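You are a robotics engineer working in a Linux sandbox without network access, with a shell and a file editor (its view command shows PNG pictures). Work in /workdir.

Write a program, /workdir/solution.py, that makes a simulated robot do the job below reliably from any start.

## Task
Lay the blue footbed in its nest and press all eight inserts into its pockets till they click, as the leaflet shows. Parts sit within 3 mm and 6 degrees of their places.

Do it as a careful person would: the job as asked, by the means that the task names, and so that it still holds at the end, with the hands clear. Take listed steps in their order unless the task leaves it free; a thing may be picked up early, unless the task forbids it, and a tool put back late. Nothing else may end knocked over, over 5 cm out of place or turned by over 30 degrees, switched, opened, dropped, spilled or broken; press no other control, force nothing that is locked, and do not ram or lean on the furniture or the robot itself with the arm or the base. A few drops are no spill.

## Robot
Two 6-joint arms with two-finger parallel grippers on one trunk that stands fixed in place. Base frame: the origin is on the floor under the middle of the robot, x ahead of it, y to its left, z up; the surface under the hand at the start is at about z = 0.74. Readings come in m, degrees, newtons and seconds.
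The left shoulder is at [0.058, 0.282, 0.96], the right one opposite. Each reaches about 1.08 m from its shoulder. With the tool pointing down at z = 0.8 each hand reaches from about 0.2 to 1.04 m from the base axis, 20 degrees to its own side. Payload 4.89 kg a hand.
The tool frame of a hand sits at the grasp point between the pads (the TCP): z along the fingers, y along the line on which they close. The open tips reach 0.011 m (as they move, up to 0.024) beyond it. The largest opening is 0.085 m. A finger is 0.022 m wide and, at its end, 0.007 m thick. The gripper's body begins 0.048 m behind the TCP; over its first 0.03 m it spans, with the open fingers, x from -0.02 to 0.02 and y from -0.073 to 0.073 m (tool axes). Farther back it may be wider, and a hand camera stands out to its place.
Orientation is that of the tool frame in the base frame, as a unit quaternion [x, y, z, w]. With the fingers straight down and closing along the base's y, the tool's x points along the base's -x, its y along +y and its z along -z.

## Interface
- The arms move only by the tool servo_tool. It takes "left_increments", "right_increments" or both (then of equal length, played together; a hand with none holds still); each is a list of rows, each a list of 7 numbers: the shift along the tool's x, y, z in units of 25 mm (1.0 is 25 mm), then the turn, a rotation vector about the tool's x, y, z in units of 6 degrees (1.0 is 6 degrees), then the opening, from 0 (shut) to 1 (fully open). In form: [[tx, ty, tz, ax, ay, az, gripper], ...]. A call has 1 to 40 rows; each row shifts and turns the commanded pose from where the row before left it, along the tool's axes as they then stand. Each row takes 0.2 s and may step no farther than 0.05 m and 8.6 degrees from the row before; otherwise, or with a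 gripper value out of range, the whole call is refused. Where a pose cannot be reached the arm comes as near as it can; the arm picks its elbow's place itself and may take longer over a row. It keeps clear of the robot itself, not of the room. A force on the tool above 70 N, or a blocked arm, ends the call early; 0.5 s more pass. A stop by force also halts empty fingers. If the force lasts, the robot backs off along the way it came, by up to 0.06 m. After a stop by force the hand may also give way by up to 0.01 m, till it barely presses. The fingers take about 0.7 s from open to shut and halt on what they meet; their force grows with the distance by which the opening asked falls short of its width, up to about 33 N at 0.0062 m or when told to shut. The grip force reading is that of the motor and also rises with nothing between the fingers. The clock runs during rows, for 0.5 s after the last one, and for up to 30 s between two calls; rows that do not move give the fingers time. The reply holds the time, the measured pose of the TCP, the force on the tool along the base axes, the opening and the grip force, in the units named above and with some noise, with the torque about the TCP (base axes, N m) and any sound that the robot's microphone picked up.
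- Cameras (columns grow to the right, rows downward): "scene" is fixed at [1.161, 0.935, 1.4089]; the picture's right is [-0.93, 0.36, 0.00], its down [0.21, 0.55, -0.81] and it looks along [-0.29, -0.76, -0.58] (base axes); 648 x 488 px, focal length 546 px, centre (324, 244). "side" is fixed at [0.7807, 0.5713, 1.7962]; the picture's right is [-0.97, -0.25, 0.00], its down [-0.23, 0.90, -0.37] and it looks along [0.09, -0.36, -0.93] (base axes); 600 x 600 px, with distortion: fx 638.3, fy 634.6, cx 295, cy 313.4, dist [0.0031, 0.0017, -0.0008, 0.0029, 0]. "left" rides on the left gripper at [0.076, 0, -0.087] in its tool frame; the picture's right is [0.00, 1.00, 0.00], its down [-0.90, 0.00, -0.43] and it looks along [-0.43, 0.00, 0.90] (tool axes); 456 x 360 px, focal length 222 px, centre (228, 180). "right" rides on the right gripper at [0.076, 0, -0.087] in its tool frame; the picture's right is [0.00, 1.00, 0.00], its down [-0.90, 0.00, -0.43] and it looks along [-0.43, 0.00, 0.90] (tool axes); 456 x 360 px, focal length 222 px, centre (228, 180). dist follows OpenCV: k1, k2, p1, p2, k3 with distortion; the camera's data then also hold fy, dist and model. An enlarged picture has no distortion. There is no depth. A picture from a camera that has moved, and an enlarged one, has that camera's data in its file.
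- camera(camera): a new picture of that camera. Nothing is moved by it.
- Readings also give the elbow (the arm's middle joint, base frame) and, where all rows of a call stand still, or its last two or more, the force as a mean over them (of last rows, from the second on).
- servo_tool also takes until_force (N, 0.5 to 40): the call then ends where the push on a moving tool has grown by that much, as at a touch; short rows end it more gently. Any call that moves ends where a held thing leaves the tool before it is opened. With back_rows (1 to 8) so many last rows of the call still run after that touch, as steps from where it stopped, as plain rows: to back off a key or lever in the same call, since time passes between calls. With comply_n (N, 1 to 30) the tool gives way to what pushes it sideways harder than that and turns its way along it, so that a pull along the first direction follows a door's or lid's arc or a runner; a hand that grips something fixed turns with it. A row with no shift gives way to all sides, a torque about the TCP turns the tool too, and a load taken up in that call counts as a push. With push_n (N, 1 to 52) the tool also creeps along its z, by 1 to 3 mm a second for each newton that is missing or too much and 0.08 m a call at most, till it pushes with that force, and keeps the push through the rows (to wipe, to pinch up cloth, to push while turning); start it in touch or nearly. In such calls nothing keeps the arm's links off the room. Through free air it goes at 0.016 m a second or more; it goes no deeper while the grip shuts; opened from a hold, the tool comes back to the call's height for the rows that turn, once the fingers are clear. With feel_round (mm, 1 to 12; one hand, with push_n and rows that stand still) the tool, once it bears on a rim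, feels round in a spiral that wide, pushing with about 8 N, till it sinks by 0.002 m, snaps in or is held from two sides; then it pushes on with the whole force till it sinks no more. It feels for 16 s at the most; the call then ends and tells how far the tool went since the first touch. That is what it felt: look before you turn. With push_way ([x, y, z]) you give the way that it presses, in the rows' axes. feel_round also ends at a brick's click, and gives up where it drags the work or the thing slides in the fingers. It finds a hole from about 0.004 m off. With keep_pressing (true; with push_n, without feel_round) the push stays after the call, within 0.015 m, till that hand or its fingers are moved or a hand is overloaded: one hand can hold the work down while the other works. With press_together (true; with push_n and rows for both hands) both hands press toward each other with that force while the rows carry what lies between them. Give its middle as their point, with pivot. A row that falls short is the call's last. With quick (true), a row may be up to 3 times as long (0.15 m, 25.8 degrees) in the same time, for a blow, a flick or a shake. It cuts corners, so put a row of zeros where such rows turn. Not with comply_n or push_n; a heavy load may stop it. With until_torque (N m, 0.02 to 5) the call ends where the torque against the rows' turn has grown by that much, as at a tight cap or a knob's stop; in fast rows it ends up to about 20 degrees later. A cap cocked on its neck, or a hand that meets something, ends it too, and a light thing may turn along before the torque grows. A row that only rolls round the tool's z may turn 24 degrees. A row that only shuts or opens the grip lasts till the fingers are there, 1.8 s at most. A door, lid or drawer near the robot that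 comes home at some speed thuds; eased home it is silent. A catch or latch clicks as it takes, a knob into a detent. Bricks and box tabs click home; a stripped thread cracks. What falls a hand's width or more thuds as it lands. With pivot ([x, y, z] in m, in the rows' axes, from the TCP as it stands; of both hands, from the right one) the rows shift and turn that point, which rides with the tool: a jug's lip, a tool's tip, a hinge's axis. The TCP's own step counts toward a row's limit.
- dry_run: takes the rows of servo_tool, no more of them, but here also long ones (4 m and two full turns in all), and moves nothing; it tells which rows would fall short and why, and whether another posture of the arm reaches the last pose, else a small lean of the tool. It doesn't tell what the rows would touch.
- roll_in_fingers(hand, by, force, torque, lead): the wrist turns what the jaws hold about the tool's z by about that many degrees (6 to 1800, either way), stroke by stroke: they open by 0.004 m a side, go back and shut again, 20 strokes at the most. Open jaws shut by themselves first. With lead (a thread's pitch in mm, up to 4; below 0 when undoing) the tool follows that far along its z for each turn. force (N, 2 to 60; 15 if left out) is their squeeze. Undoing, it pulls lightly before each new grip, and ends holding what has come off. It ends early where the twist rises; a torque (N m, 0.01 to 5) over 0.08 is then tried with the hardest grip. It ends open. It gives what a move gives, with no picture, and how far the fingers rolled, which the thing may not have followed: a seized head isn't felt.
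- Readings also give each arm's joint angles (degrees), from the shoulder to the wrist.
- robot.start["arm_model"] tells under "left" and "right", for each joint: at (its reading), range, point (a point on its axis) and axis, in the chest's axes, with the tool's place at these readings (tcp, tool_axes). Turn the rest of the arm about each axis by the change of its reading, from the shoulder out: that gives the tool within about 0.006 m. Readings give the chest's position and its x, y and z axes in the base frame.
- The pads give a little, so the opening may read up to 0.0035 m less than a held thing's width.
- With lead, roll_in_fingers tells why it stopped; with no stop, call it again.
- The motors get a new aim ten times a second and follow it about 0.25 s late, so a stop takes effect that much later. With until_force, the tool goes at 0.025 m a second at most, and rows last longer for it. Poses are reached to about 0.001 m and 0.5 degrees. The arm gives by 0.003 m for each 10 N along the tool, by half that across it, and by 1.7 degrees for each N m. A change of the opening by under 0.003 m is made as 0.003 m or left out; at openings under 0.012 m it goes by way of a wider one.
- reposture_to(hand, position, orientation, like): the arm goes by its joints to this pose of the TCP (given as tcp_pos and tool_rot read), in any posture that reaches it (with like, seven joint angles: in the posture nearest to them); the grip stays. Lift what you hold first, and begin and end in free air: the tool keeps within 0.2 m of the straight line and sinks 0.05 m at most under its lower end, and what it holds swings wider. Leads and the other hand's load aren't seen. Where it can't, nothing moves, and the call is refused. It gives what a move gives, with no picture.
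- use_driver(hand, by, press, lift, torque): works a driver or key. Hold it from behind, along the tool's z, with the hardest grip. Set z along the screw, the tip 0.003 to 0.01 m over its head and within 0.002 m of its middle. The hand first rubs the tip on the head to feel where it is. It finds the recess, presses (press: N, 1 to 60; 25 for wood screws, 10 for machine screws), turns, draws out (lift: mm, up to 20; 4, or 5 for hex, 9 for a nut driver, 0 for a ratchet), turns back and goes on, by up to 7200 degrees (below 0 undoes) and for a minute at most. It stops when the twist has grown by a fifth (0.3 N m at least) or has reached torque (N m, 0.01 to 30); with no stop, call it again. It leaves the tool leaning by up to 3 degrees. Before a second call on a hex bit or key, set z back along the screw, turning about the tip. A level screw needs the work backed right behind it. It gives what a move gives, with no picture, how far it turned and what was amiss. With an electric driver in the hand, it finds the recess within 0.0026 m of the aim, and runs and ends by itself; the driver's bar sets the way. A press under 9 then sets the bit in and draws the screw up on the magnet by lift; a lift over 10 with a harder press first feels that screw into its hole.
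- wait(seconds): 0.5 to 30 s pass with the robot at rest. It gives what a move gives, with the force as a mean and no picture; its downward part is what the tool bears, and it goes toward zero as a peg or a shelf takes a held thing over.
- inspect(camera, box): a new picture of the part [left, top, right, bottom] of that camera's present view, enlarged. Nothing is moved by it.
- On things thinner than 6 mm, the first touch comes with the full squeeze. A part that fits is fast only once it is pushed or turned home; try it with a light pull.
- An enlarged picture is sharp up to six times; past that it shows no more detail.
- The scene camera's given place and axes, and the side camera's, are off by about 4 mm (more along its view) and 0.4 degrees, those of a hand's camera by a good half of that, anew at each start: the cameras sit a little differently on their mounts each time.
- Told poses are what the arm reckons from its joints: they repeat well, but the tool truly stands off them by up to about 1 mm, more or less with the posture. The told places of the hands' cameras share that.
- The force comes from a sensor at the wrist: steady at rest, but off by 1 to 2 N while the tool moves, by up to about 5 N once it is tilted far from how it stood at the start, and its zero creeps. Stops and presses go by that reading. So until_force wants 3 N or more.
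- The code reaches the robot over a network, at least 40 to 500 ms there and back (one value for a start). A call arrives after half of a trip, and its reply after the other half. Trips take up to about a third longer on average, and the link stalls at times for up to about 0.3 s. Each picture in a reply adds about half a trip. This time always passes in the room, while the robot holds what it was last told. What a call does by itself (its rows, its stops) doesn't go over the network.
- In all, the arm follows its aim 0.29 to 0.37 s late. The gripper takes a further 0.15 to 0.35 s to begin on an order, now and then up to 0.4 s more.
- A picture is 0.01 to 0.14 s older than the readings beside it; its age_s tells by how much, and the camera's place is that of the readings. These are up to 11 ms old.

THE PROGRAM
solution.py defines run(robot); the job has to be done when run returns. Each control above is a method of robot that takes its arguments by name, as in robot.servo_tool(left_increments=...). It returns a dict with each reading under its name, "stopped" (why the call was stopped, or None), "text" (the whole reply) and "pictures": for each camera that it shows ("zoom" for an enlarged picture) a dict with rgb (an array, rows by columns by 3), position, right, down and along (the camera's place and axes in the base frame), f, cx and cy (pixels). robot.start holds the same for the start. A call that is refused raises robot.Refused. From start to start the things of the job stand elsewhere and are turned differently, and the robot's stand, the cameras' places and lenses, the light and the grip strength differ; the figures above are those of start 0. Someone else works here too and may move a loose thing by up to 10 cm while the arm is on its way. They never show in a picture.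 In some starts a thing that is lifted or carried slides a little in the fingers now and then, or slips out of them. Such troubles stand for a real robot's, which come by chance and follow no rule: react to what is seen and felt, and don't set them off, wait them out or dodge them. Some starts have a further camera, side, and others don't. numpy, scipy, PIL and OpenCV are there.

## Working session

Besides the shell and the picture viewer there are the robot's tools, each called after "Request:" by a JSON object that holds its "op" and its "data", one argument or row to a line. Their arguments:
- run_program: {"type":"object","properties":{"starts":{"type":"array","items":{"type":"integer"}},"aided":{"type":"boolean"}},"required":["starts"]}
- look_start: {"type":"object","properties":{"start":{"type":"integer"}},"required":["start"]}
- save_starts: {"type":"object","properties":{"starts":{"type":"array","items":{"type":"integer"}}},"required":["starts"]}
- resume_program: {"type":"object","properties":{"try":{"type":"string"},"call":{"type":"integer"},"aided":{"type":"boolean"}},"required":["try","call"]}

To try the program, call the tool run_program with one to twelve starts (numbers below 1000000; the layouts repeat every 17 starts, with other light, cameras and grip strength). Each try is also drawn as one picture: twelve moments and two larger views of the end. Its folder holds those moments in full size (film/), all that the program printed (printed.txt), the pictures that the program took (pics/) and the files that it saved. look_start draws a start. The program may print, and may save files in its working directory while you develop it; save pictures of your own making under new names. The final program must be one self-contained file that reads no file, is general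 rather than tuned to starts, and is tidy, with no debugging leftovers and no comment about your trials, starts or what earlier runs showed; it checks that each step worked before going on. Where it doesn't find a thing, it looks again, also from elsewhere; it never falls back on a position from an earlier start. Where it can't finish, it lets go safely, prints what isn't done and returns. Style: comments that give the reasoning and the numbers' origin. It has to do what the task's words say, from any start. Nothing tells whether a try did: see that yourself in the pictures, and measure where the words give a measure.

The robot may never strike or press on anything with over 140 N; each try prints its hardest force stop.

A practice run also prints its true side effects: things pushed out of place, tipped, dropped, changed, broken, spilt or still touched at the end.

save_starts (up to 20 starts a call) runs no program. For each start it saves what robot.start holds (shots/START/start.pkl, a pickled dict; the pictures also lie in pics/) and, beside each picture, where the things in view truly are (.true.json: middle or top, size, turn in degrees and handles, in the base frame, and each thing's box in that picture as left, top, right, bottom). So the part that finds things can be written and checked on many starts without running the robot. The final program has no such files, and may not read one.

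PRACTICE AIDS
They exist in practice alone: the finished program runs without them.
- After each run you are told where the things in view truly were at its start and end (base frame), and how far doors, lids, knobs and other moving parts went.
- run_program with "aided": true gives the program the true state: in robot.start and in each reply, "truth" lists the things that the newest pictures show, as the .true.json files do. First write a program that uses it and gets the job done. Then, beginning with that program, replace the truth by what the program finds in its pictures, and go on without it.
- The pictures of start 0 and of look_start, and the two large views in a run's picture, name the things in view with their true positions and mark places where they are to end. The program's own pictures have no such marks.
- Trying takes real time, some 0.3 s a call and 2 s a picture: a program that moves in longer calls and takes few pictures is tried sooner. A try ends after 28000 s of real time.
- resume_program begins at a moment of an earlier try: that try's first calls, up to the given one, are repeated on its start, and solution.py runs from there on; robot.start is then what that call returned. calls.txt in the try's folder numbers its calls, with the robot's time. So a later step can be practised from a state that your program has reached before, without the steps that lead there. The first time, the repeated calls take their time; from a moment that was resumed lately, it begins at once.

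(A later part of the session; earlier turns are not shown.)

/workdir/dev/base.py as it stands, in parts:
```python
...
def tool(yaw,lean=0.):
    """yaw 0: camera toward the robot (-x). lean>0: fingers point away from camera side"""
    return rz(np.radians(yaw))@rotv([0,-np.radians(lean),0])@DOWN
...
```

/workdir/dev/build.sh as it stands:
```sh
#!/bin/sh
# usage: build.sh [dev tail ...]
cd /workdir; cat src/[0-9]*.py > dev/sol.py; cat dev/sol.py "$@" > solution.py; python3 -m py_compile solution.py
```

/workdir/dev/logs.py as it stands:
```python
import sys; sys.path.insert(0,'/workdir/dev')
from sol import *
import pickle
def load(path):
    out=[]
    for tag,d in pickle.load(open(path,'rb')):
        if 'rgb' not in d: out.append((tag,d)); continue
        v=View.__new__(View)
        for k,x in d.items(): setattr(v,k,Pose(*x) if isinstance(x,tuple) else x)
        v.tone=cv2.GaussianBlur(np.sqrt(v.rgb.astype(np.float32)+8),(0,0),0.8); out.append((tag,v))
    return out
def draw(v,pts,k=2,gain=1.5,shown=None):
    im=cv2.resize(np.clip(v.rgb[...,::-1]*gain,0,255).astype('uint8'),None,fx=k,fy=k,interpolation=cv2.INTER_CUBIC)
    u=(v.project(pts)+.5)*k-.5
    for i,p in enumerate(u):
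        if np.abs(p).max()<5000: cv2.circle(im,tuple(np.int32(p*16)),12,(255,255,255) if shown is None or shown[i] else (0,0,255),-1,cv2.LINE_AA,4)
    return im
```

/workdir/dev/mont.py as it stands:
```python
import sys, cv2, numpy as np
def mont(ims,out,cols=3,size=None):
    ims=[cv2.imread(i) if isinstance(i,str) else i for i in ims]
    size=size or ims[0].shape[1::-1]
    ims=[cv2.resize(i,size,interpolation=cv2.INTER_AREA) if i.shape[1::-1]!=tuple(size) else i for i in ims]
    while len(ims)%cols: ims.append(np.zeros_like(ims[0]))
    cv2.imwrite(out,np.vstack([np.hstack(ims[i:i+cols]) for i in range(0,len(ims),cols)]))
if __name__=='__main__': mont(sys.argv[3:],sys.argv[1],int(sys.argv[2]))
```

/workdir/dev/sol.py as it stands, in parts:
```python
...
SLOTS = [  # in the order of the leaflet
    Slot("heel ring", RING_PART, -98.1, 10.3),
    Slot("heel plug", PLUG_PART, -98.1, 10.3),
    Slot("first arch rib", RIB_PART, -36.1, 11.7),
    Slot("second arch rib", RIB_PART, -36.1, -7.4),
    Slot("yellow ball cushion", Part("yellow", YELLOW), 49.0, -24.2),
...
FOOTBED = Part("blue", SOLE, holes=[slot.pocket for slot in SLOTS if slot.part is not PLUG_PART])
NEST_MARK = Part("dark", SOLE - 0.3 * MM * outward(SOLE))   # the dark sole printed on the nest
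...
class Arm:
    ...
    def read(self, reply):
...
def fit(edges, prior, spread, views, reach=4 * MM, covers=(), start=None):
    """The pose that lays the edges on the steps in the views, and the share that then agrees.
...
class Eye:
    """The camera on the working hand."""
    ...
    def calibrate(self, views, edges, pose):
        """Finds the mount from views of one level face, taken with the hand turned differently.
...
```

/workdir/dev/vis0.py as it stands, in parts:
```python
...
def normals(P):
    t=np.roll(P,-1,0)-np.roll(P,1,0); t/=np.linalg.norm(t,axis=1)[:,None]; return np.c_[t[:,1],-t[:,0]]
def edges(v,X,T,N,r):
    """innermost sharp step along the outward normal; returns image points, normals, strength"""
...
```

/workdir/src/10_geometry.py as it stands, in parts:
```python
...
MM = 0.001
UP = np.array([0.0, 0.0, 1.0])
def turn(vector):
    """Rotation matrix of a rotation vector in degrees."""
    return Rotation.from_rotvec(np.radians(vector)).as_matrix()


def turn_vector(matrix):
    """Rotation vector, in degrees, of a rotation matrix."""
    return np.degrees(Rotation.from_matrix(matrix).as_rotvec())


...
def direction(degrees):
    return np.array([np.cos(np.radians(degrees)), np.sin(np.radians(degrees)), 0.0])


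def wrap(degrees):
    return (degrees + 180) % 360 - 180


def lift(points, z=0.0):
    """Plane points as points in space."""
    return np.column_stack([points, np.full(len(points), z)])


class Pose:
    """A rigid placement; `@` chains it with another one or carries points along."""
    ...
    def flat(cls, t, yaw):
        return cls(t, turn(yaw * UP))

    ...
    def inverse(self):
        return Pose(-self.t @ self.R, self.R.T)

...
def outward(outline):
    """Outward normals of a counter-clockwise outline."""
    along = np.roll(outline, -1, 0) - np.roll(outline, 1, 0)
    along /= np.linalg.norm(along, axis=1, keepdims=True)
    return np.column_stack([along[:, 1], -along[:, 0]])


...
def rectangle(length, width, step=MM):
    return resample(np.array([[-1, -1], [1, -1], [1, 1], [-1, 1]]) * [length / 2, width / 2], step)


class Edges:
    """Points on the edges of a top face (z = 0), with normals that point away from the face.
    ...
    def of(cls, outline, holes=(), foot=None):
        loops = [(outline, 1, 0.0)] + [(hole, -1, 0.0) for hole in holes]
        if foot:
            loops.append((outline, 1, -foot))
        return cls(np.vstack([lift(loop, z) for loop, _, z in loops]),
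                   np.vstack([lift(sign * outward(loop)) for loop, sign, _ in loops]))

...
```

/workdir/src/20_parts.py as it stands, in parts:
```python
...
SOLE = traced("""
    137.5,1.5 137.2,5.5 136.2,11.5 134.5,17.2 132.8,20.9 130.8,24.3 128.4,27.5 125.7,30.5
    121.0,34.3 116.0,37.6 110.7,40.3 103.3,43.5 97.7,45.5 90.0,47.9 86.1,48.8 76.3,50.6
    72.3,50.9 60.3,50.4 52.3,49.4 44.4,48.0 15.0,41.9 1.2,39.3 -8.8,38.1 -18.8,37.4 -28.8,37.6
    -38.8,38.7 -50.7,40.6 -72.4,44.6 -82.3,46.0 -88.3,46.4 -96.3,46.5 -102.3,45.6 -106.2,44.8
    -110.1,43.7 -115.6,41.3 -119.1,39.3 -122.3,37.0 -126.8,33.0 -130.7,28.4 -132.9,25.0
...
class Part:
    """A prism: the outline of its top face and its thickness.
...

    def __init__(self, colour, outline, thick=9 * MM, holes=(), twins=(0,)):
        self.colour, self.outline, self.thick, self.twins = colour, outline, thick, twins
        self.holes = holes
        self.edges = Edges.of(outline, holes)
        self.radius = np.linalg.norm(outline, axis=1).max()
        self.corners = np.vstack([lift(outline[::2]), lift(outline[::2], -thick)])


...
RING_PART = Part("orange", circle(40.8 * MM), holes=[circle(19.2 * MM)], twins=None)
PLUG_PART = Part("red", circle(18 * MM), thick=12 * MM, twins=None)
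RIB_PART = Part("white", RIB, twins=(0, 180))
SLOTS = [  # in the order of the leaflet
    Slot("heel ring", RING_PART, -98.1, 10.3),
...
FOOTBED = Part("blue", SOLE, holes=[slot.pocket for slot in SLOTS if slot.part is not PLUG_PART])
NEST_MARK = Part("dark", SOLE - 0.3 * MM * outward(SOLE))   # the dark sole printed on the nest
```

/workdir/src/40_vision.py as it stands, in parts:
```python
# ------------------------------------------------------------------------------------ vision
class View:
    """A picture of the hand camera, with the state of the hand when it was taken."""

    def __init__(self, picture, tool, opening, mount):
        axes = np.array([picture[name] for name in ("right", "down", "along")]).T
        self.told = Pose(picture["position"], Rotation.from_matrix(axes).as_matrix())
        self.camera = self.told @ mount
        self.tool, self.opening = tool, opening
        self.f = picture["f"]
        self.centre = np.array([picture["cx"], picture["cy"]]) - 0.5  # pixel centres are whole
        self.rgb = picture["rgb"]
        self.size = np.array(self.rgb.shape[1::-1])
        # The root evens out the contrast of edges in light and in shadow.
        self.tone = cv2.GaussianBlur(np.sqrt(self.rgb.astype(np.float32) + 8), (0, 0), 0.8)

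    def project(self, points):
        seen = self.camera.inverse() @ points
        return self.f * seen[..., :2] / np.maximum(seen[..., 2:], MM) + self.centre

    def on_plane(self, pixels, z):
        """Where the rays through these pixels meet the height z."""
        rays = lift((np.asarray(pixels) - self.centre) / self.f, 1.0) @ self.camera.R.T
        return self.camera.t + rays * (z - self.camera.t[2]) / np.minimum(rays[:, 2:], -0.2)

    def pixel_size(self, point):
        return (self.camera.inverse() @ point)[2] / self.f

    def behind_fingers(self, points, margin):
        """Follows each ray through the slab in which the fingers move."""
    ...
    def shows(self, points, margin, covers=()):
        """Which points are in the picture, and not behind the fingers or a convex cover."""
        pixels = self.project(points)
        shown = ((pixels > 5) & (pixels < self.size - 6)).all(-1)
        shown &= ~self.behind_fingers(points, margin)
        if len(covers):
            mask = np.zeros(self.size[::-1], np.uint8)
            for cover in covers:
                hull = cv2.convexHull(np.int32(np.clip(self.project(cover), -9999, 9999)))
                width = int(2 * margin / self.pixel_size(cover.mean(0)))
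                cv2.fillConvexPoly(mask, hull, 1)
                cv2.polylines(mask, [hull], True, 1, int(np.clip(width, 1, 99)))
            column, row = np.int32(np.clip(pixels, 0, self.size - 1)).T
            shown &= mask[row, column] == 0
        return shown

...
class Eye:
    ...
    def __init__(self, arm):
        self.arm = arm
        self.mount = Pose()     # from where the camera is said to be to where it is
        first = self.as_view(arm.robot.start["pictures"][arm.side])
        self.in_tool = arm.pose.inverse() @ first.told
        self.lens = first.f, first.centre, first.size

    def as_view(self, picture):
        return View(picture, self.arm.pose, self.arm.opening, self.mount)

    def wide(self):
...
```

```bash
cd /workdir; cat > /tmp/j.py <<'E'
import sys; sys.path.insert(0,'/workdir/dev')
from logs import *
np.set_printoptions(suppress=True,precision=2)
vs=[v for t,v in load('/workdir/runs/010_start0/log.pkl') if t=='inbed']
cal=[v for t,v in load('/workdir/runs/009_start0/log.pkl') if t=='cal']
for v in cal+vs:
    c=v.tool.inverse()@v.told; print(round(v.tool.yaw-180),v.tool.t,c.t*1e3)
ct=np.mean([(v.tool.inverse()@v.told).t for v in cal+vs],0); cR=Rotation.from_matrix([(v.tool.inverse()@v.told).R for v in cal+vs]).mean().as_matrix(); print(ct)
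A=np.vstack([np.hstack([np.eye(3),v.tool.R.T]) for v in cal+vs]); b=np.concatenate([(v.tool.inverse()@v.told).t for v in cal+vs]); x=np.linalg.lstsq(A,b,rcond=None)[0]; print(x*1e3,(A@x-b).std()*1e3)
for mode in ('told','tool'):
    if mode=='tool':
        for v in cal+vs: v.told=Pose(v.tool.t+v.told.R@cR.T@ct,v.told.R)
    e=Eye.__new__(Eye); n,m=e.calibrate(cal,NEST_MARK.edges,Pose.flat([.911,.235,.7525],100)); print(mode,n.t*1e3,n.yaw,m,e.mount.t*1e3,turn_vector(e.mount.R))
    out=[]
    for v in vs:
        v.camera=v.told@e.mount
        p,sh=fit(FOOTBED.edges,Pose.flat([.9132,.2346,.761],100),(0.003,0.001,.1,.1),[v],2*MM); out.append([*p.t*1e3,sh])
    print(np.array(out),np.std(out,0))
E
python3 /tmp/j.py
```

```text
-80 [0.92 0.19 0.85] [ 75.8    0.91 -87.58]
0 [0.96 0.24 0.85] [ 74.78   0.4  -87.65]
-280 [0.92 0.28 0.85] [ 75.08  -0.56 -87.38]
-193 [0.91 0.16 0.84] [ 76.01  -0.71 -87.6 ]
-10 [0.99 0.14 0.84] [ 74.75   0.33 -87.05]
-280 [0.94 0.2  0.84] [ 75.18  -0.62 -87.19]
-192 [0.92 0.18 0.84] [ 76.54  -0.39 -87.27]
-10 [0.98 0.19 0.84] [ 75.09  -0.22 -87.18]
-280 [0.93 0.26 0.84] [ 75.31  -0.53 -87.54]
-188 [0.91 0.24 0.84] [ 76.29  -0.34 -87.45]
-188 [0.91 0.24 0.84] [ 76.26  -0.45 -87.27]
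-280 [0.92 0.34 0.84] [ 75.57  -0.74 -87.44]
-183 [0.89 0.3  0.84] [ 76.61  -0.27 -87.59]
-183 [0.89 0.3  0.84] [ 76.74  -0.36 -87.59]
-280 [0.91 0.39 0.84] [ 75.7   -0.7  -87.32]
[ 0.08 -0.   -0.09]
[ 75.7   -0.04 -86.93   0.73   0.24   0.5 ] 0.1855733804003486
told [912.09 235.18 752.5 ] 99.988043297953 7.335938655793345e-05 [-1.28  0.71 -3.01] [-0.06 -0.05 -0.03]
[[913.33 234.84 760.86   0.94]
 [914.3  234.2  760.81   0.93]
 [913.78 234.88 760.94   0.9 ]
 [913.43 234.8  760.84   0.95]
 [914.04 234.42 760.93   0.91]
 [913.39 234.86 761.12   0.95]
 [913.08 234.73 760.96   0.94]
 [912.83 234.7  760.7    0.93]
 [913.04 234.61 760.94   0.93]
 [912.63 234.73 760.67   0.91]
 [912.67 234.47 760.77   0.91]
 [912.78 234.52 760.97   0.93]] [0.52 0.2  0.12 0.02]
tool [911.35 234.64 752.5 ] 99.99313563654299 7.315222928815729e-05 [-1.12  0.9  -3.05] [-0.04 -0.02 -0.02]
[[912.71 234.14 760.82   0.94]
 [913.32 233.99 761.1    0.93]
 [913.1  234.49 761.23   0.9 ]
 [912.56 234.58 760.93   0.95]
 [913.49 234.45 761.23   0.91]
 [912.85 234.54 761.02   0.95]
 [912.29 234.37 761.05   0.94]
 [912.14 234.31 760.92   0.94]
 [912.38 234.5  760.9    0.93]
 [911.66 234.32 760.56   0.91]
 [911.51 234.23 760.73   0.91]
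 [912.29 234.57 761.07   0.93]] [0.59 0.18 0.19 0.02]
```

```bash
cd /workdir; cat > src/50_search.py <<'E'


# ------------------------------------------------------------------------------------ search
# Colours as (log R/G, log B/G), which light and shade hardly change. They were read off the
# hand camera's pictures, and are used after the cast has been taken off at the table's wood.
COLOURS = {
    "blue": (-0.36, 0.39), "purple": (0.35, 0.48), "pink": (0.49, 0.09), "red": (0.97, -0.14),
    "orange": (0.58, -0.65), "yellow": (0.22, -1.07), "green": (-0.43, -0.75),
    "mat": (-0.30, -0.18), "white": (0.04, -0.07), "wood": (0.26, -0.34),
}


def chroma(rgb):
    logs = np.log(cv2.GaussianBlur(np.float32(rgb), (0, 0), 0.7) + 3)
    return logs[..., ::2] - logs[..., 1:2]


def colour_cast(views):
    """By how much the wood, which fills most of a survey, is off its usual colour."""
    offs = np.vstack([chroma(view.rgb)[view.rgb.max(2) > 40] for view in views]) - COLOURS["wood"]
    cast = np.zeros(2)
    for _ in range(4):
        cast = np.median(offs[np.linalg.norm(offs - cast, axis=1) < 0.2], axis=0)
    return np.float32(cast)


class TopView:
    """A square piece of a view, redrawn from straight above at the height of its middle."""

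    def __init__(self, view, middle, half, cell, cast):
        self.middle, self.cell, self.half = np.array(middle), cell, int(half / cell)
        rows, columns = np.indices((2 * self.half + 1,) * 2)
        self.points = self.point(columns, rows)
        self.valid = view.shows(self.points, 2 * MM)
        blur = max(0.3, 0.4 * cell / view.pixel_size(self.middle))
        self.rgb = cv2.remap(cv2.GaussianBlur(np.float32(view.rgb), (0, 0), blur),
                             np.float32(view.project(self.points)), None, cv2.INTER_LINEAR)
        offs = (chroma(self.rgb) - cast)[:, :, None] - np.float32(list(COLOURS.values()))
        closeness = -(offs ** 2).sum(-1) / (2 * 0.12 ** 2)
        odds = np.exp(closeness - closeness.max(-1, keepdims=True))
        odds *= self.valid[..., None] / odds.sum(-1, keepdims=True)
        self.colour = dict(zip(COLOURS, np.moveaxis(odds, -1, 0)))
        # Edge directions as doubled angles, so that it doesn't matter which side is lighter.
        tone = cv2.GaussianBlur(np.sqrt(self.rgb + 8), (0, 0), 0.8)
        dx, dy = cv2.Sobel(tone, -1, 1, 0) / 8, cv2.Sobel(tone, -1, 0, 1) / 8
        gain = self.valid / ((dx ** 2 + dy ** 2).sum(-1) + 0.2 ** 2)
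        self.grain = np.dstack([(dx ** 2 - dy ** 2).sum(-1) * gain, 2 * (dx * dy).sum(-1) * gain])

    def point(self, column, row):
        return self.middle + self.cell * np.stack([column - self.half, row - self.half, 0 * row], -1)

    def stencil(self, part, yaw):
        """Rewards the colour inside the outline, its lack just outside, and edges along it."""
        band = int(5 * MM / self.cell)
        half = int(part.radius / self.cell) + band + 2
        spin = turn(yaw * UP)[:2, :2]
        inside = np.zeros((2 * half + 1,) * 2, np.uint8)
        loops = [np.int32(16 * (loop @ spin.T / self.cell + half)) for loop in (part.outline, *part.holes)]
        cv2.fillPoly(inside, loops, 1, shift=4)
        around = cv2.dilate(inside, cv2.getStructuringElement(cv2.MORPH_ELLIPSE, (2 * band + 1,) * 2)) - inside
        stencil = np.zeros(inside.shape + (3,), np.float32)
        stencil[..., 0] = inside / inside.sum() - around / around.sum()
        column, row = np.int32(np.round(part.edges.points[:, :2] @ spin.T / self.cell + half)).T
        x, y = spin @ part.edges.normals[:, :2].T
        np.add.at(stencil, (row, column), np.column_stack([0 * x, x * x - y * y, 2 * x * y]) / len(x))
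        return stencil

    def search(self, part, step, count=3, apart=None):
        """The best places for a part, as (score, pose); a perfect match scores 2.

        Places closer than the part's size count as one, unless they are turned `apart`.
        """
        colour = self.colour.get(part.colour, np.zeros(self.valid.shape))
        image = np.float32(np.dstack([colour, self.grain]))
        yaws = np.arange(0, 360 / len(part.twins), step) if part.twins else np.zeros(1)
        scores = []
        for yaw in yaws:
            stencil = self.stencil(part, yaw)
            padded = cv2.copyMakeBorder(image, *[len(stencil) // 2] * 4, cv2.BORDER_CONSTANT)
            scores.append(cv2.matchTemplate(padded, stencil, cv2.TM_CCORR))
        scores, found = np.array(scores), []
        for _ in range(count):
            index, row, column = np.unravel_index(scores.argmax(), scores.shape)
            pose = Pose.flat(self.point(column, row), yaws[index])
            found.append((float(scores[index, row, column]), pose))
            near = np.linalg.norm(self.points - pose.t, axis=-1) < 0.6 * part.radius
            alike = abs(wrap(yaws - yaws[index])) < (apart or 360)
            scores[alike[:, None, None] & near] = -1
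        return found
E
python3 - <<'E'
p='/workdir/src/40_vision.py'; s=open(p).read()
s=s.replace('''    def __init__(self, picture, tool, opening, mount):
        axes = np.array([picture[name] for name in ("right", "down", "along")]).T
        self.told = Pose(picture["position"], Rotation.from_matrix(axes).as_matrix())
        self.camera = self.told @ mount
''','''    def __init__(self, picture, tool, opening, lever, mount):
        # The picture's axes are told more finely than the tool's. Its place is taken from the
        # tool's, so that a held part has one and the same place in the hand in every view.
        axes = told_camera(picture).R
        self.told = Pose(tool.t + axes @ lever, axes)
        self.camera = self.told @ mount
''')
s=s.replace('''class View:''','''def told_camera(picture):
    axes = np.array([picture[name] for name in ("right", "down", "along")]).T
    return Pose(picture["position"], Rotation.from_matrix(axes).as_matrix())


class View:''')
s=s.replace('''        first = self.as_view(arm.robot.start["pictures"][arm.side])
        self.in_tool = arm.pose.inverse() @ first.told
        self.lens = first.f, first.centre, first.size

    def as_view(self, picture):
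        return View(picture, self.arm.pose, self.arm.opening, self.mount)
''','''        picture = arm.robot.start["pictures"][arm.side]
        self.in_tool = arm.pose.inverse() @ told_camera(picture)
        first = self.as_view(picture)
        self.lens = first.f, first.centre, first.size

    def as_view(self, picture):
        return View(picture, self.arm.pose, self.arm.opening, self.in_tool.t @ self.in_tool.R, self.mount)
''')
open(p,'w').write(s)
E
dev/build.sh; cat >> dev/logs.py <<'E'
def load8(s):
    L=pickle.load(open(f'/workdir/runs/008_start{s}/log.pkl','rb')); out=[]
    for l in L:
        if 'p' not in l: continue
        tool=Pose(l['p'],l['R']); c=tool.inverse()@told_camera(l); v=View(l,tool,l['opening'],c.t@c.R,Pose()); v.truth=l.get('truth'); out.append((l['tag'],v))
    return out,L[-1]['things']
KIND={'heel ring':0,'heel plug':1,'arch rib':2,'yellow ball cushion':4,'green ball cushion':5,'pink toe cushion':6,'purple toe cushion':7}
np.set_printoptions(suppress=True,precision=2,linewidth=160)
E
cat > dev/t_survey.py <<'E'
from logs import *
import time
for s in (1,2,4,6,8,12,15,16):
    L,T=load8(s); vs=[v for t,v in L if t=='survey']; cast=colour_cast(vs); t0=time.time()
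    tops=[TopView(v,v.on_plane([[228,150]],0.755)[0],0.42,2*MM,cast) for v in vs]; t1=time.time()
    line=f'{s} cast {cast} '
    for name,part,step in [(n,SLOTS[i].part,15) for n,i in KIND.items()]+[('footbed nest',NEST_MARK,4),('blue footbed',FOOTBED,4)]:
        c=sorted([f for tp in tops for f in tp.search(part,step,4)],key=lambda f:-f[0]); tr=[t for t in T if t['name']==name]
        def hit(p,t): return np.linalg.norm(p.t[:2]-t['centre'][:2])<.015 and (part.radius<.05 or abs(wrap(p.yaw-t['yaw']))<6)
        good=[max([sc for sc,p in c if hit(p,t)],default=0) for t in tr]; bad=[(sc,p) for sc,p in c if not any(np.linalg.norm(p.t[:2]-t['centre'][:2])<.03 for t in tr)][0]
        line+=f'| {name.split()[1 if name[0] in "ha" else 0][:4]} '+'/'.join('%.2f'%g for g in good)+' x%.2f'%bad[0]+(str(bad[1].t[:2]) if bad[0]>min(good)-.2 else '')
    print(line,round(t1-t0,1),round(time.time()-t1,1))
E
cd dev; python3 t_survey.py
```

```text
1 cast [ 0.01 -0.05] | ring 1.54 x0.66| plug 1.63 x1.10| rib 1.42/1.64 x1.48[1.08 0.52]| yell 1.63 x1.11| gree 1.50 x0.85| pink 1.81 x0.89| purp 1.73 x0.94| foot 0.87 x0.93[1.09 0.48]| blue 1.64 x0.39 0.4 17.8
2 cast [-0.02 -0.01] | ring 1.65 x0.64| plug 1.60 x1.09| rib 1.47/1.49 x1.41[1.11 0.4 ]| yell 1.72 x0.92| gree 1.59 x0.88| pink 1.86 x0.85| purp 1.77 x0.89| foot 0.81 x0.85[1.12 0.37]| blue 1.44 x0.40 0.3 17.7
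4 cast [-0.01 -0.03] | ring 1.59 x0.65| plug 1.59 x1.11| rib 1.69/1.37 x1.61[1.09 0.5 ]| yell 1.66 x1.07| gree 1.60 x0.91| pink 1.71 x0.91| purp 1.77 x0.92| foot 0.88 x0.89[1.12 0.47]| blue 1.58 x0.40 0.3 17.5
6 cast [0. 0.] | ring 1.73 x0.65| plug 1.42 x0.98| rib 1.65/1.56 x1.36[1.07 0.39]| yell 1.80 x0.97| gree 1.52 x0.85| pink 1.80 x0.86| purp 1.75 x0.90| foot 0.91 x0.90[1.1  0.36]| blue 1.62 x0.39 0.3 16.8
8 cast [ 0.01 -0.08] | ring 1.75 x0.63| plug 1.61 x1.05| rib 1.71/1.41 x1.69[1.12 0.4 ]| yell 1.68 x0.97| gree 1.63 x0.94| pink 1.67 x0.91| purp 1.79 x0.95| foot 0.89 x0.88[1.13 0.37]| blue 1.51 x0.39 0.3 17.7
12 cast [ 0.04 -0.12] | ring 1.64 x0.65| plug 1.64 x1.12| rib 1.69/1.50 x1.47[1.11 0.41]| yell 1.71 x1.00| gree 1.62 x0.90| pink 1.64 x0.85| purp 1.77 x0.95| foot 0.86 x0.78[1.13 0.39]| blue 1.44 x0.41 0.3 18.1
15 cast [-0.01 -0.03] | ring 1.77 x0.66| plug 1.49 x1.11| rib 1.62/1.50 x1.59[1.1  0.55]| yell 1.67 x0.95| gree 1.73 x0.94| pink 1.67 x0.93| purp 1.70 x0.94| foot 0.79 x0.89[1.12 0.52]| blue 1.58 x0.37 0.3 19.0
16 cast [ 0.01 -0.01] | ring 1.62 x0.64| plug 1.63 x1.03| rib 1.49/1.52 x1.61[1.08 0.39]| yell 1.71 x0.97| gree 1.59 x0.92| pink 1.69 x0.92| purp 1.73 x0.93| foot 0.92 x0.87[1.11 0.36]| blue 1.59 x0.37 0.3 17.0
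```

```bash
cd /workdir; python3 - <<'E'
p='/workdir/src/50_search.py'; s=open(p).read()
s=s.replace('''"wood": (0.26, -0.34),
''','''"beige": (0.14, -0.27), "wood": (0.27, -0.36),
''')
s=s.replace('''        # Edge directions''','''        self.colour["not blue"] = 1 - self.colour["blue"]
        # Edge directions''')
s=s.replace('''        colour = self.colour.get(part.colour, np.zeros(self.valid.shape))
        image = np.float32(np.dstack([colour, self.grain]))
''','''        image = np.float32(np.dstack([self.colour[part.colour], self.grain]))
''')
s=s.replace('''        band = int(5 * MM / self.cell)
''','''        band = max(2, int(5 * MM / self.cell))
''')
s+='''

def best_places(views, part, z, cast, count=3):
    """Where in these wide views the part most likely lies, best first, as (score, pose)."""
    large = part.radius > 0.05
    found = []
    for view in views:
        middle = view.on_plane([view.size * [0.5, 0.42]], z)[0]
        span = 1.05 * (view.camera.t[2] - z)
        cell = min(span / 110 if large else span / 170, 4 * MM)
        found += TopView(view, middle, span, cell, cast).search(part, 4 if large else 18, count)
    return sorted(found, key=lambda hit: -hit[0])
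'''
open(p,'w').write(s)
p='/workdir/src/20_parts.py'; s=open(p).read()
s=s.replace('Part("dark", SOLE','Part("not blue", SOLE')
s+='''BOARD = Part("not blue", rectangle(0.17, 0.25, 4 * MM), thick=8 * MM, twins=(0, 180))

# The leaflet is an A3 sheet that leans back by 28 degrees. Its frame lies in the sheet, in the
# middle of the lower edge, with y up the sheet. It is searched for by the strip along that edge.
LEAFLET_SIZE = 0.42, 0.297
LEAFLET_LEAN = Pose(R=turn([90 - 28, 0, 0]))
LEAFLET_STRIP = Part("white", rectangle(LEAFLET_SIZE[0], 0.04, 4 * MM) + [0, 0.02])
'''
open(p,'w').write(s)
E
dev/build.sh; cat > dev/t_leaf.py <<'E'
from logs import *
from mont import mont
import time
ims=[]
o=rectangle(*LEAFLET_SIZE,4*MM)+[0,LEAFLET_SIZE[1]/2]; E=Edges(lift(o),-lift(outward(o)))
for s in (1,2,4,6,8,12,15,16):
    L,T=load8(s); vs=[v for t,v in L if t=='survey']; cast=colour_cast(vs); t0=time.time()
    tr=[t for t in T if 'leaflet' in t['name']]; tb=[t for t in T if 'cushion board' in t['name']][0]
    tl=Pose.flat(tr[0]['centre'],tr[0]['yaw'])@[0,-0.0965,0] if tr else None
    print(s,cast,'true',tl,tr and tr[0]['yaw'])
    res=[]
    for sc,p in best_places(vs,LEAFLET_STRIP,0.74,cast,4):
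        q,sh=fit(E,p@LEAFLET_LEAN,(0.03,0.001,0.5,4),vs,20*MM); res.append((sh,sc,q))
    for sh,sc,q in sorted(res,key=lambda r:-r[0])[:4]: print('    ',round(sh,2),round(sc,2),(q.t*1e3).round(),round(q.yaw,1))
    q=max(res,key=lambda r:r[0])[2]
    res=[]
    for sc,p in best_places(vs,BOARD,0.748,cast,2):
        b,sh=fit(BOARD.edges,p,(0.03,0.001,0.2,4),vs,8*MM); res.append((sh,sc,b))
    print('   board',tb['centre'],tb['yaw'],[(round(sh,2),round(sc,2),(b.t*1e3).round(),round(b.yaw,1)) for sh,sc,b in sorted(res,key=lambda r:-r[0])[:6:2]],round(time.time()-t0,1))
    b=max(res,key=lambda r:r[0])[2]
    ims.append(draw(vs[1],np.vstack([q@E.points,b@BOARD.edges.points]),1,1.2))
mont(ims,'/tmp/a.png',4)
E
cd dev; python3 t_leaf.py | sed 's/np.float64//g; s/array//g'
```

```text
1 [ 0.   -0.03] true [0.99 0.15 0.87] -135.0
     0.99 0.69 [527. 434. 740.] -134.6
     0.54 0.57 [1092.  246.  741.] -133.7
     0.52 0.58 [923.  74. 744.] -134.7
     0.52 0.6 [692. 270. 743.] -40.4
   board [0.695, 0.069, 0.744] -135.0 [((0.74), 0.55, ([699.,  65., 744.]), (45.2)), ((0.25), 0.5, ([1160., -252.,  748.]), (0.5)), ((0.16), 0.52, ([721.,  68., 747.]), (87.0))] 4.7
2 [-0.03  0.01] true None []
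     0.85 0.51 [1043.   49.  743.] -135.2
     0.85 0.53 [940. 717. 740.] 45.1
     0.73 0.41 [690. 466. 740.] -134.9
     0.65 0.58 [577. 295. 741.] 45.0
   board [0.73, -0.037, 0.744] -135.0 [((0.88), 0.6, ([734., -35., 749.]), (45.0)), ((0.47), 0.6, ([ 880., -258.,  748.]), (135.4)), ((0.25), 0.5, ([1011.,  300.,  748.]), (29.5))] 4.4
4 [-0.02 -0.01] true [0.99 0.15 0.87] -135.0
     0.98 0.45 [610. 530. 740.] -134.7
     0.83 0.62 [518. 383. 740.] 45.1
     0.69 0.47 [448. 367. 740.] -134.9
     0.55 0.58 [928.  86. 744.] -134.8
   board [0.695, 0.069, 0.744] -135.0 [((0.86), 0.53, ([693.,  69., 748.]), (44.9)), ((0.24), 0.5, ([1165., -249.,  748.]), (1.7)), ((0.1), 0.5, ([686., 651., 748.]), (-1.3))] 4.5
6 [-0.01  0.02] true None []
     0.57 0.63 [618. 340. 740.] 44.9
     0.55 0.59 [829. 132. 746.] -79.4
     0.49 0.53 [538. 314. 740.] -134.9
     0.49 0.73 [804. 265. 745.] -79.5
   board [0.73, -0.037, 0.744] -135.0 [((0.84), 0.51, ([729., -37., 746.]), (45.0)), ((0.57), 0.61, ([ 866., -266.,  747.]), (135.2)), ((0.27), 0.61, ([987., 297., 749.]), (27.2))] 4.4
8 [ 0.   -0.06] true None []
     0.85 0.55 [1032.   42.  743.] -135.8
     0.82 0.54 [879. 653. 740.] 45.0
     0.68 0.54 [1104.  111.  742.] -136.5
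     0.52 0.59 [947. -72. 740.] 45.6
   board [0.735, -0.036, 0.744] -136.0 [((0.86), 0.64, ([736., -37., 748.]), (44.0)), ((0.74), 0.59, ([525., 471., 748.]), (45.1)), ((0.44), 0.54, ([1272.,   80.,  748.]), (93.5))] 4.6
12 [ 0.03 -0.1 ] true None []
     0.88 0.57 [1032.   46.  743.] -135.1
     0.64 0.61 [868. 646. 740.] 45.3
     0.47 0.61 [943. -59. 740.] 48.4
     0.41 0.57 [575. 352. 740.] -134.7
   board [0.73, -0.037, 0.744] -135.0 [((0.78), 0.56, ([733., -34., 746.]), (45.2)), ((0.56), 0.6, ([ 868., -262.,  748.]), (135.5)), ((0.28), 0.54, ([1007.,  267.,  747.]), (143.5))] 4.4
15 [-0.02 -0.01] true [0.99 0.15 0.87] -134.0
     0.98 0.48 [618. 532. 740.] -134.7
     0.97 0.43 [444. 356. 740.] -134.7
     0.94 0.79 [991. 147. 744.] -134.2
     0.73 0.63 [606. 465. 740.] 45.0
   board [0.73, 0.104, 0.744] -135.0 [((0.8), 0.55, ([729., 102., 744.]), (45.1)), ((0.52), 0.52, ([1213.,  677.,  748.]), (134.6)), ((0.25), 0.51, ([1145.,  374.,  748.]), (86.0))] 4.7
16 [0.   0.01] true None []
     0.95 0.55 [1031.   41.  742.] -135.4
     0.82 0.55 [940. 716. 740.] 44.9
     0.73 0.39 [802. 577. 740.] 45.1
     0.69 0.57 [1008. -232.  740.] -44.9
   board [0.73, -0.037, 0.744] -135.0 [((0.87), 0.67, ([729., -38., 747.]), (44.8)), ((0.6), 0.62, ([ 867., -268.,  748.]), (135.0)), ((0.23), 0.54, ([1007.,  283.,  748.]), (45.8))] 4.2
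```

View /tmp/a.png

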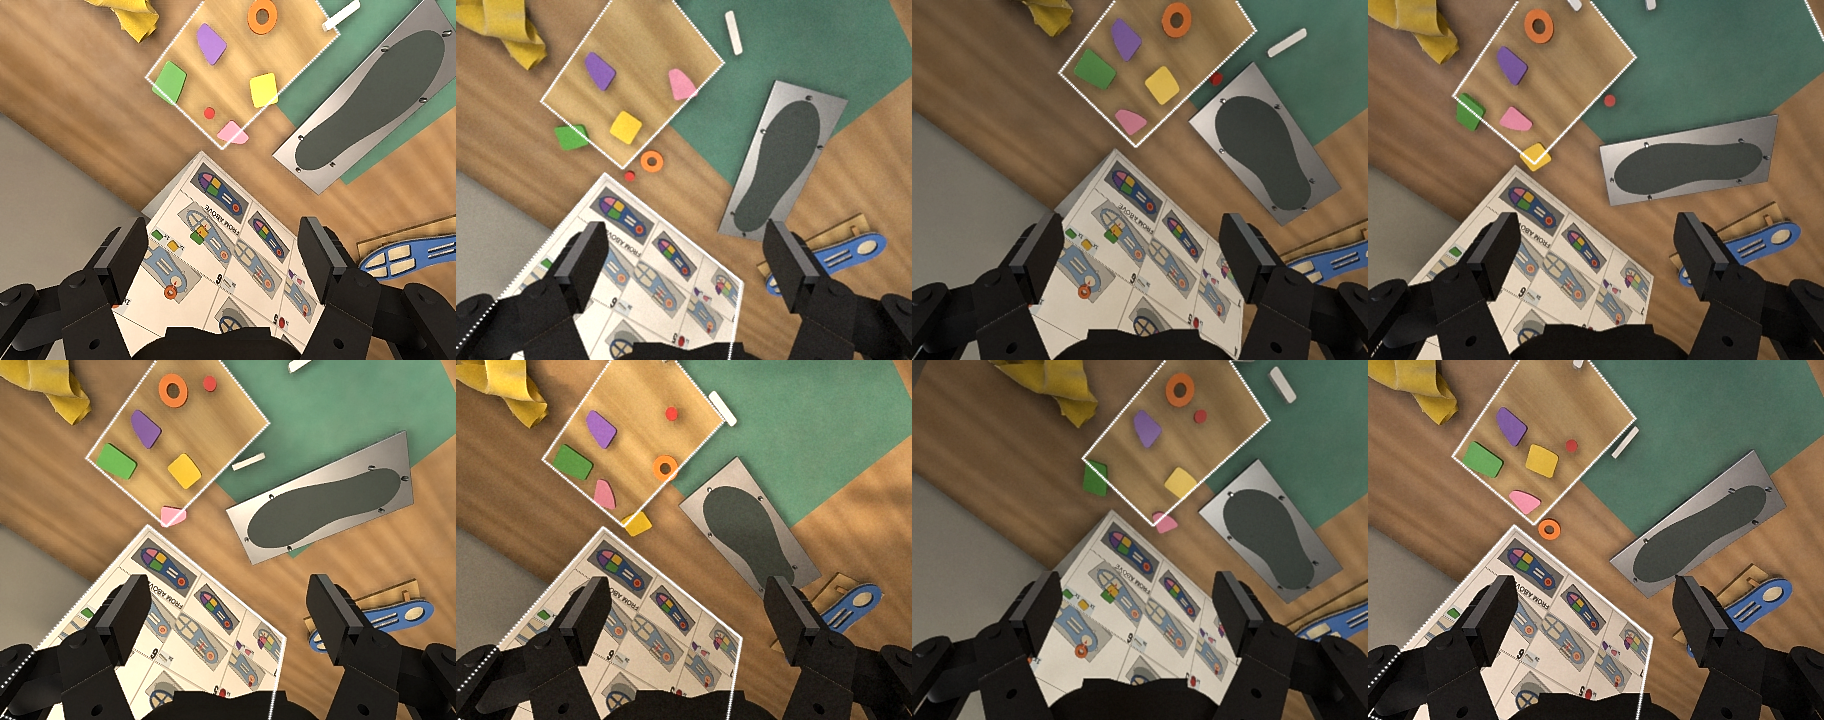

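```bash
cd /workdir; python3 - <<'E'
p='/workdir/src/20_parts.py'; s=open(p).read()
a=s.index('# The leaflet is an A3')
s=s[:a]+'''# The leaflet is an A3 sheet that leans back by 28 degrees. Its frame lies in the sheet, in the
# middle of the lower edge, with y up the sheet.
LEAFLET_WIDTH, LEAFLET_HEIGHT = 0.42, 0.297
LEAFLET_LEAN = Pose(R=turn([90 - 28, 0, 0]))
LEAFLET = rectangle(LEAFLET_WIDTH, LEAFLET_HEIGHT, 4 * MM) + [0, LEAFLET_HEIGHT / 2]
'''
open(p,'w').write(s)
p='/workdir/src/40_vision.py'; s=open(p).read()
s=s.replace('''    """A picture of the hand camera, with the state of the hand when it was taken."""

    def __init__(self, picture, tool, opening, lever, mount):
        # The picture's axes are told more finely than the tool's. Its place is taken from the
        # tool's, so that a held part has one and the same place in the hand in every view.
        axes = told_camera(picture).R
        self.told = Pose(tool.t + axes @ lever, axes)
        self.camera = self.told @ mount
        self.tool, self.opening = tool, opening
''','''    """A picture; one of the hand camera also knows the state of the hand."""

    def __init__(self, picture, tool=None, opening=None, lever=None, mount=Pose()):
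        self.told = told_camera(picture)
        if tool:
            # The camera's place is taken from the tool's, so that a held part has one and the
            # same place in the hand in every view.
            self.told = Pose(tool.t + self.told.R @ lever, self.told.R)
        self.camera = self.told @ mount
        self.tool, self.opening = tool, opening
''')
s=s.replace('''        shown &= ~self.behind_fingers(points, margin)
''','''        if self.tool:
            shown &= ~self.behind_fingers(points, margin)
''')
open(p,'w').write(s)
p='/workdir/src/50_search.py'; s=open(p).read()
s+='''

def find_leaflet(views, table):
    """Tries all places on the table for a sheet that is whiter just inside its rim than outside.

    Returns its pose, or None. The hand camera's views then give the exact place.
    """
    rim, normals = lift(LEAFLET[::12]), lift(outward(LEAFLET)[::12])
    probes = np.array([rim - 15 * MM * normals, rim + 15 * MM * normals])
    places = lift(np.mgrid[0.4:1.5:0.012, -0.7:0.9:0.012].reshape(2, -1).T, table)
    whiteness = []
    for view in views:
        # The weakest colour channel is high only on white; closing wipes out the print.
        white = cv2.morphologyEx(view.rgb.min(2), cv2.MORPH_CLOSE, np.ones((5, 5)))
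        rays = view.on_plane(np.indices(view.size).reshape(2, -1).T, table)
        shown = view.shows(rays, 3 * MM).reshape(view.size).T
        whiteness.append(np.where(shown, np.log(white + 10.0), np.nan).astype(np.float32))
    best = 0.0, None
    for yaw in range(-180, 1, 4):   # it faces the robot's side of the table
        points = np.float32(places[:, None, None] + Pose.flat([0, 0, 0], yaw) @ LEAFLET_LEAN @ probes)
        score = 0
        for view, white in zip(views, whiteness):
            pixels = np.float32(view.project(points)).reshape(len(places), -1, 2)
            seen = cv2.remap(white, pixels, None, cv2.INTER_NEAREST, borderValue=np.nan)
            step = seen[:, :len(rim)] - seen[:, len(rim):]
            score = score + np.nansum(np.clip(step / 0.3, -1, 1) - 0.3, axis=1)
        if score.max() > best[0]:
            best = score.max(), Pose.flat(places[score.argmax()], yaw) @ LEAFLET_LEAN
    if best[0] < 0.25 * len(rim):
        return None
    # The print makes edges inside the sheet, so the search runs from outside inward.
    edges = Edges(lift(LEAFLET), -lift(outward(LEAFLET)))
    pose, share = fit(edges, best[1], (0.02, 2 * MM, 0.5, 3), [v for v in views if v.tool], 15 * MM)
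    return pose if share > 0.5 else best[1]
'''
open(p,'w').write(s)
E
dev/build.sh; cat > dev/t_leaf.py <<'E'
from logs import *
import time,json,glob
def tl(T):
    tr=[t for t in T if 'leaflet' in t['name']]
    return (Pose.flat(tr[0]['centre'],tr[0]['yaw'])@[0,-0.0965,0],tr[0]['yaw']) if tr else None
for s in (1,2,4,6,8,12,15,16):
    L,T=load8(s); vs=[v for t,v in L if t=='survey']; t0=time.time()
    sc=View(pickle.load(open(f'../shots/{s}/start.pkl','rb'))['pictures']['scene'])
    out=[find_leaflet(w,0.74) for w in (vs+[sc],vs,[sc])]
    print(s,tl(T),[q and ((q.t*1e3).round(),round(q.yaw,1)) for q in out],round(time.time()-t0,1))
E
cd dev; python3 t_leaf.py | sed 's/np.float64//g; s/array//g'
```

```text
1 (([0.99, 0.15, 0.87]), -135.0) [(([996., 148., 746.]), (-135.0)), (([996., 148., 746.]), (-135.0)), (([1012.,  164.,  740.]), (-140.0))] 10.7
2 None [(([1041.,   51.,  746.]), (-134.7)), (([1041.,   50.,  746.]), (-134.8)), (([1036.,   32.,  740.]), (-136.0))] 10.7
4 (([0.99, 0.15, 0.87]), -135.0) [(([992., 151., 745.]), (-134.9)), (([992., 151., 745.]), (-134.9)), (([988., 152., 740.]), (-132.0))] 10.3
6 None [(([1027.,   45.,  745.]), (-135.1)), (([1027.,   45.,  745.]), (-135.1)), (([1048.,   44.,  740.]), (-136.0))] 10.3
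8 None [(([1030.,   44.,  747.]), (-135.2)), (([1030.,   44.,  747.]), (-135.2)), (([1024.,   32.,  740.]), (-132.0))] 9.7
12 None [(([1030.,   48.,  746.]), (-134.8)), (([1030.,   48.,  746.]), (-134.8)), (([1048.,   44.,  740.]), (-136.0))] 10.2
15 (([0.99, 0.15, 0.87]), -134.0) [(([990., 147., 744.]), (-134.2)), (([990., 147., 744.]), (-134.2)), (([1000.,  116.,  740.]), (-136.0))] 9.6
16 None [(([1030.,   42.,  743.]), (-135.3)), (([1030.,   42.,  743.]), (-135.3)), (([1036.,   32.,  740.]), (-136.0))] 10.3
```

```bash
cd /workdir; python3 - <<'E'
p='/workdir/src/20_parts.py'; s=open(p).read()
s=s.replace('''    def __init__(self, colour, outline, thick=9 * MM, holes=(), twins=(0,)):
        self.colour, self.outline, self.thick, self.twins = colour, outline, thick, twins
        self.holes = holes
        self.edges = Edges.of(outline, holes)
''','''    def __init__(self, colour, outline, thick=9 * MM, holes=(), twins=(0,), sharp_foot=True):
        self.colour, self.outline, self.thick, self.twins = colour, outline, thick, twins
        self.holes = holes
        self.edges = Edges.of(outline, holes)
        self.edges_and_foot = Edges.of(outline, holes, thick * sharp_foot)
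''')
s=s.replace('thick=12 * MM, twins=None)','thick=12 * MM, twins=None, sharp_foot=False)')
s=s.replace('''SLOTS = [''','''RIB_ON_SIDE = Part("white", rectangle(55 * MM, 9 * MM), thick=11.9 * MM, twins=(0, 180))
SLOTS = [''')
open(p,'w').write(s)
p='/workdir/src/50_search.py'; s=open(p).read()
a=s.index('def find_leaflet')
s=s[:a]+'''def crossing(rays):
    """The point nearest to lines given as (origin, a second point)."""
    matrix, pull = np.zeros((3, 3)), np.zeros(3)
    for origin, through in rays:
        way = (through - origin) / np.linalg.norm(through - origin)
        across = np.eye(3) - np.outer(way, way)
        matrix, pull = matrix + across, pull + across @ origin
    return np.linalg.solve(matrix + 1e-6 * np.eye(3), pull + 1e-6 * rays[0][1])


def exact_pose(part, views, near, cast):
    """The full pose of an insert from close views taken from different sides, and its share.

    It may lean on something, so the fit is begun level and from six tilts, at the likeliest yaws.
    """
    found = [TopView(view, near, part.radius + 0.02, 0.7 * MM, cast).search(part, 5, 3, apart=20)
             for view in views]
    middle = crossing([(view.camera.t, hits[0][1].t) for view, hits in zip(views, found)])
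    if np.linalg.norm(middle - near) > 0.025 or min(hits[0][0] for hits in found) < 0.6:
        return Pose(near), 0.0
    yaws = [pose.yaw for score, pose in found[0] if score > 0.7 * found[0][0][0]] if part.twins else [0]
    spread = (0.01, 0.005, 15, 20 if part.twins else 0.01)
    best = Pose(near), 0.0
    for tilts in ([0 * UP], [18 * direction(angle) for angle in range(0, 360, 60)]):
        for yaw, tilt in itertools.product(yaws, tilts):
            level = Pose.flat(middle, yaw)
            result = fit(part.edges_and_foot, level, spread, views, 3.5 * MM,
                         start=Pose(middle, turn(tilt) @ level.R))
            best = max(best, result, key=lambda pair: pair[1])
        if best[1] > 0.8:
            break
    return best


'''+s[a:]
open(p,'w').write(s)
E
dev/build.sh; cat > dev/t_close.py <<'E'
from logs import *
from mont import mont
import time
ims=[]
for s in (1,2,4,6,8,12,15,16):
    L,T=load8(s); cast=colour_cast([v for t,v in L if t=='survey']); Z=[v for t,v in L if t in KIND]
    for a,b in zip(Z[::2],Z[1::2]):
        t=a.truth; part=SLOTS[KIND[t['name']]].part; near=np.array([*t['centre'][:2],0.755])+[.003,-.002,0]; t0=time.time()
        p,sh=exact_pose(part,[a,b],near,cast); c=p@[0,0,-part.thick/2]; ex=''
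        if part is RIB_PART: q,s2=exact_pose(RIB_ON_SIDE,[a,b],near,cast); ex=f'side {s2:.2f} tilt {q.tilt:.1f} z {q.t[2]:.4f}'
        dy=wrap(p.yaw-t['yaw']) if part.twins else 0
        if part is RIB_PART: dy=(dy+90)%180-90
        if sh<.8 or t['tilt'] or ex or abs(dy)>2 or p.tilt>2:
            print(s,t['name'][:10],'%.2f'%sh,((c-t['centre'])*1e3).round(1),'dyaw %.1f tilt %.1f/%d'%(dy,p.tilt,t['tilt']),ex,round(time.time()-t0,1))
        if sh<.75: ims+=[draw(v,p@part.edges.points,1,1.2) for v in (a,b)]
if ims: mont(ims[:16],'/tmp/a.png',4)
E
cd dev; python3 t_close.py | sed 's/np.float64//g; s/array//g'
```

```text
1 arch rib 0.81 [ 1.9 -4.8 -3. ] dyaw 0.4 tilt 11.9/12 side 0.55 tilt 15.2 z 0.7515 1.1
1 arch rib 0.77 [ 0.4 -5.2 -3.1] dyaw 0.1 tilt 1.7/0 side 0.52 tilt 9.4 z 0.7570 1.4
1 green ball 0.70 [ 0.3 -4.7 -2. ] dyaw -0.7 tilt 1.3/0  1.5
1 yellow bal 0.75 [ 0.2 -4.5 -1.2] dyaw 0.3 tilt 1.0/0  1.2
1 purple toe 0.76 [ 0.2 -5.1 -2. ] dyaw 0.1 tilt 0.3/0  1.0
2 arch rib 0.87 [3.2 0.6 2.3] dyaw 0.5 tilt 1.4/0 side 0.56 tilt 10.0 z 0.7513 1.0
2 arch rib 0.88 [3.3 0.7 1.8] dyaw 0.5 tilt 14.4/13 side 0.53 tilt 17.3 z 0.7568 1.0
2 green ball 0.80 [2.5 0.3 2.2] dyaw 0.1 tilt 10.6/11  2.0
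4 arch rib 0.85 [-1.3  0.5 -0. ] dyaw -0.4 tilt 1.9/0 side 0.57 tilt 8.8 z 0.7489 1.1
4 arch rib 0.86 [-1.5  0.7  0.6] dyaw -0.2 tilt 17.4/20 side 0.51 tilt 19.4 z 0.7566 1.8
4 heel plug 0.40 [-0.3 -0.2 -4.1] dyaw 0.0 tilt 21.9/35  0.2
6 arch rib 0.91 [-1.2  0.7 -0.8] dyaw 0.3 tilt 1.7/0 side 0.55 tilt 8.9 z 0.7482 1.1
6 arch rib 0.84 [-0.5  0.3 -1. ] dyaw 0.0 tilt 2.3/0 side 0.56 tilt 10.0 z 0.7576 1.0
6 green ball 0.52 [-2.4  1.8 -3.3] dyaw 0.3 tilt 7.3/17  1.7
8 arch rib 0.82 [-0.4  0.3  1.9] dyaw -0.1 tilt 2.7/0 side 0.58 tilt 8.7 z 0.7507 1.1
8 arch rib 0.52 [ 0.4 -0.4  0.3] dyaw -0.1 tilt 20.4/90 side 0.74 tilt 1.4 z 0.7528 1.5
12 arch rib 0.82 [ 2.4  1.1 -0.5] dyaw 0.6 tilt 1.6/0 side 0.55 tilt 9.3 z 0.7503 1.1
12 arch rib 0.93 [ 2.7  1.1 -1.2] dyaw -0.1 tilt 11.9/11 side 0.57 tilt 14.1 z 0.7537 1.0
12 green ball 0.78 [1.6 0.6 0.1] dyaw 0.4 tilt 0.9/0  1.4
12 yellow bal 0.90 [ 2.6  1.2 -1. ] dyaw 0.1 tilt 12.5/13  0.8
15 arch rib 0.83 [-1.2 -1.6 -2.8] dyaw 0.4 tilt 1.3/0 side 0.48 tilt 8.3 z 0.7485 1.0
15 arch rib 0.91 [-1.  -2.  -5.2] dyaw 0.3 tilt 14.8/15 side 0.55 tilt 38.7 z 0.7507 1.0
15 green ball 0.79 [-1.4 -1.2 -3.2] dyaw 0.1 tilt 12.3/13  1.5
15 yellow bal 0.71 [-1.2 -1.8 -3.4] dyaw 0.5 tilt 0.2/0  1.3
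15 pink toe c 0.81 [-1.6 -2.5 -4.2] dyaw 0.5 tilt 15.1/15  0.9
16 arch rib 0.51 [ 1.  -0.1  0.5] dyaw -0.1 tilt 37.2/90 side 0.69 tilt 3.4 z 0.7533 1.3
16 arch rib 0.95 [-1.1 -1.1  1.1] dyaw -0.2 tilt 15.5/15 side 0.51 tilt 21.5 z 0.7620 1.3
16 yellow bal 0.67 [-0.4 -1.5  1.5] dyaw 0.1 tilt 0.5/0  1.6
```

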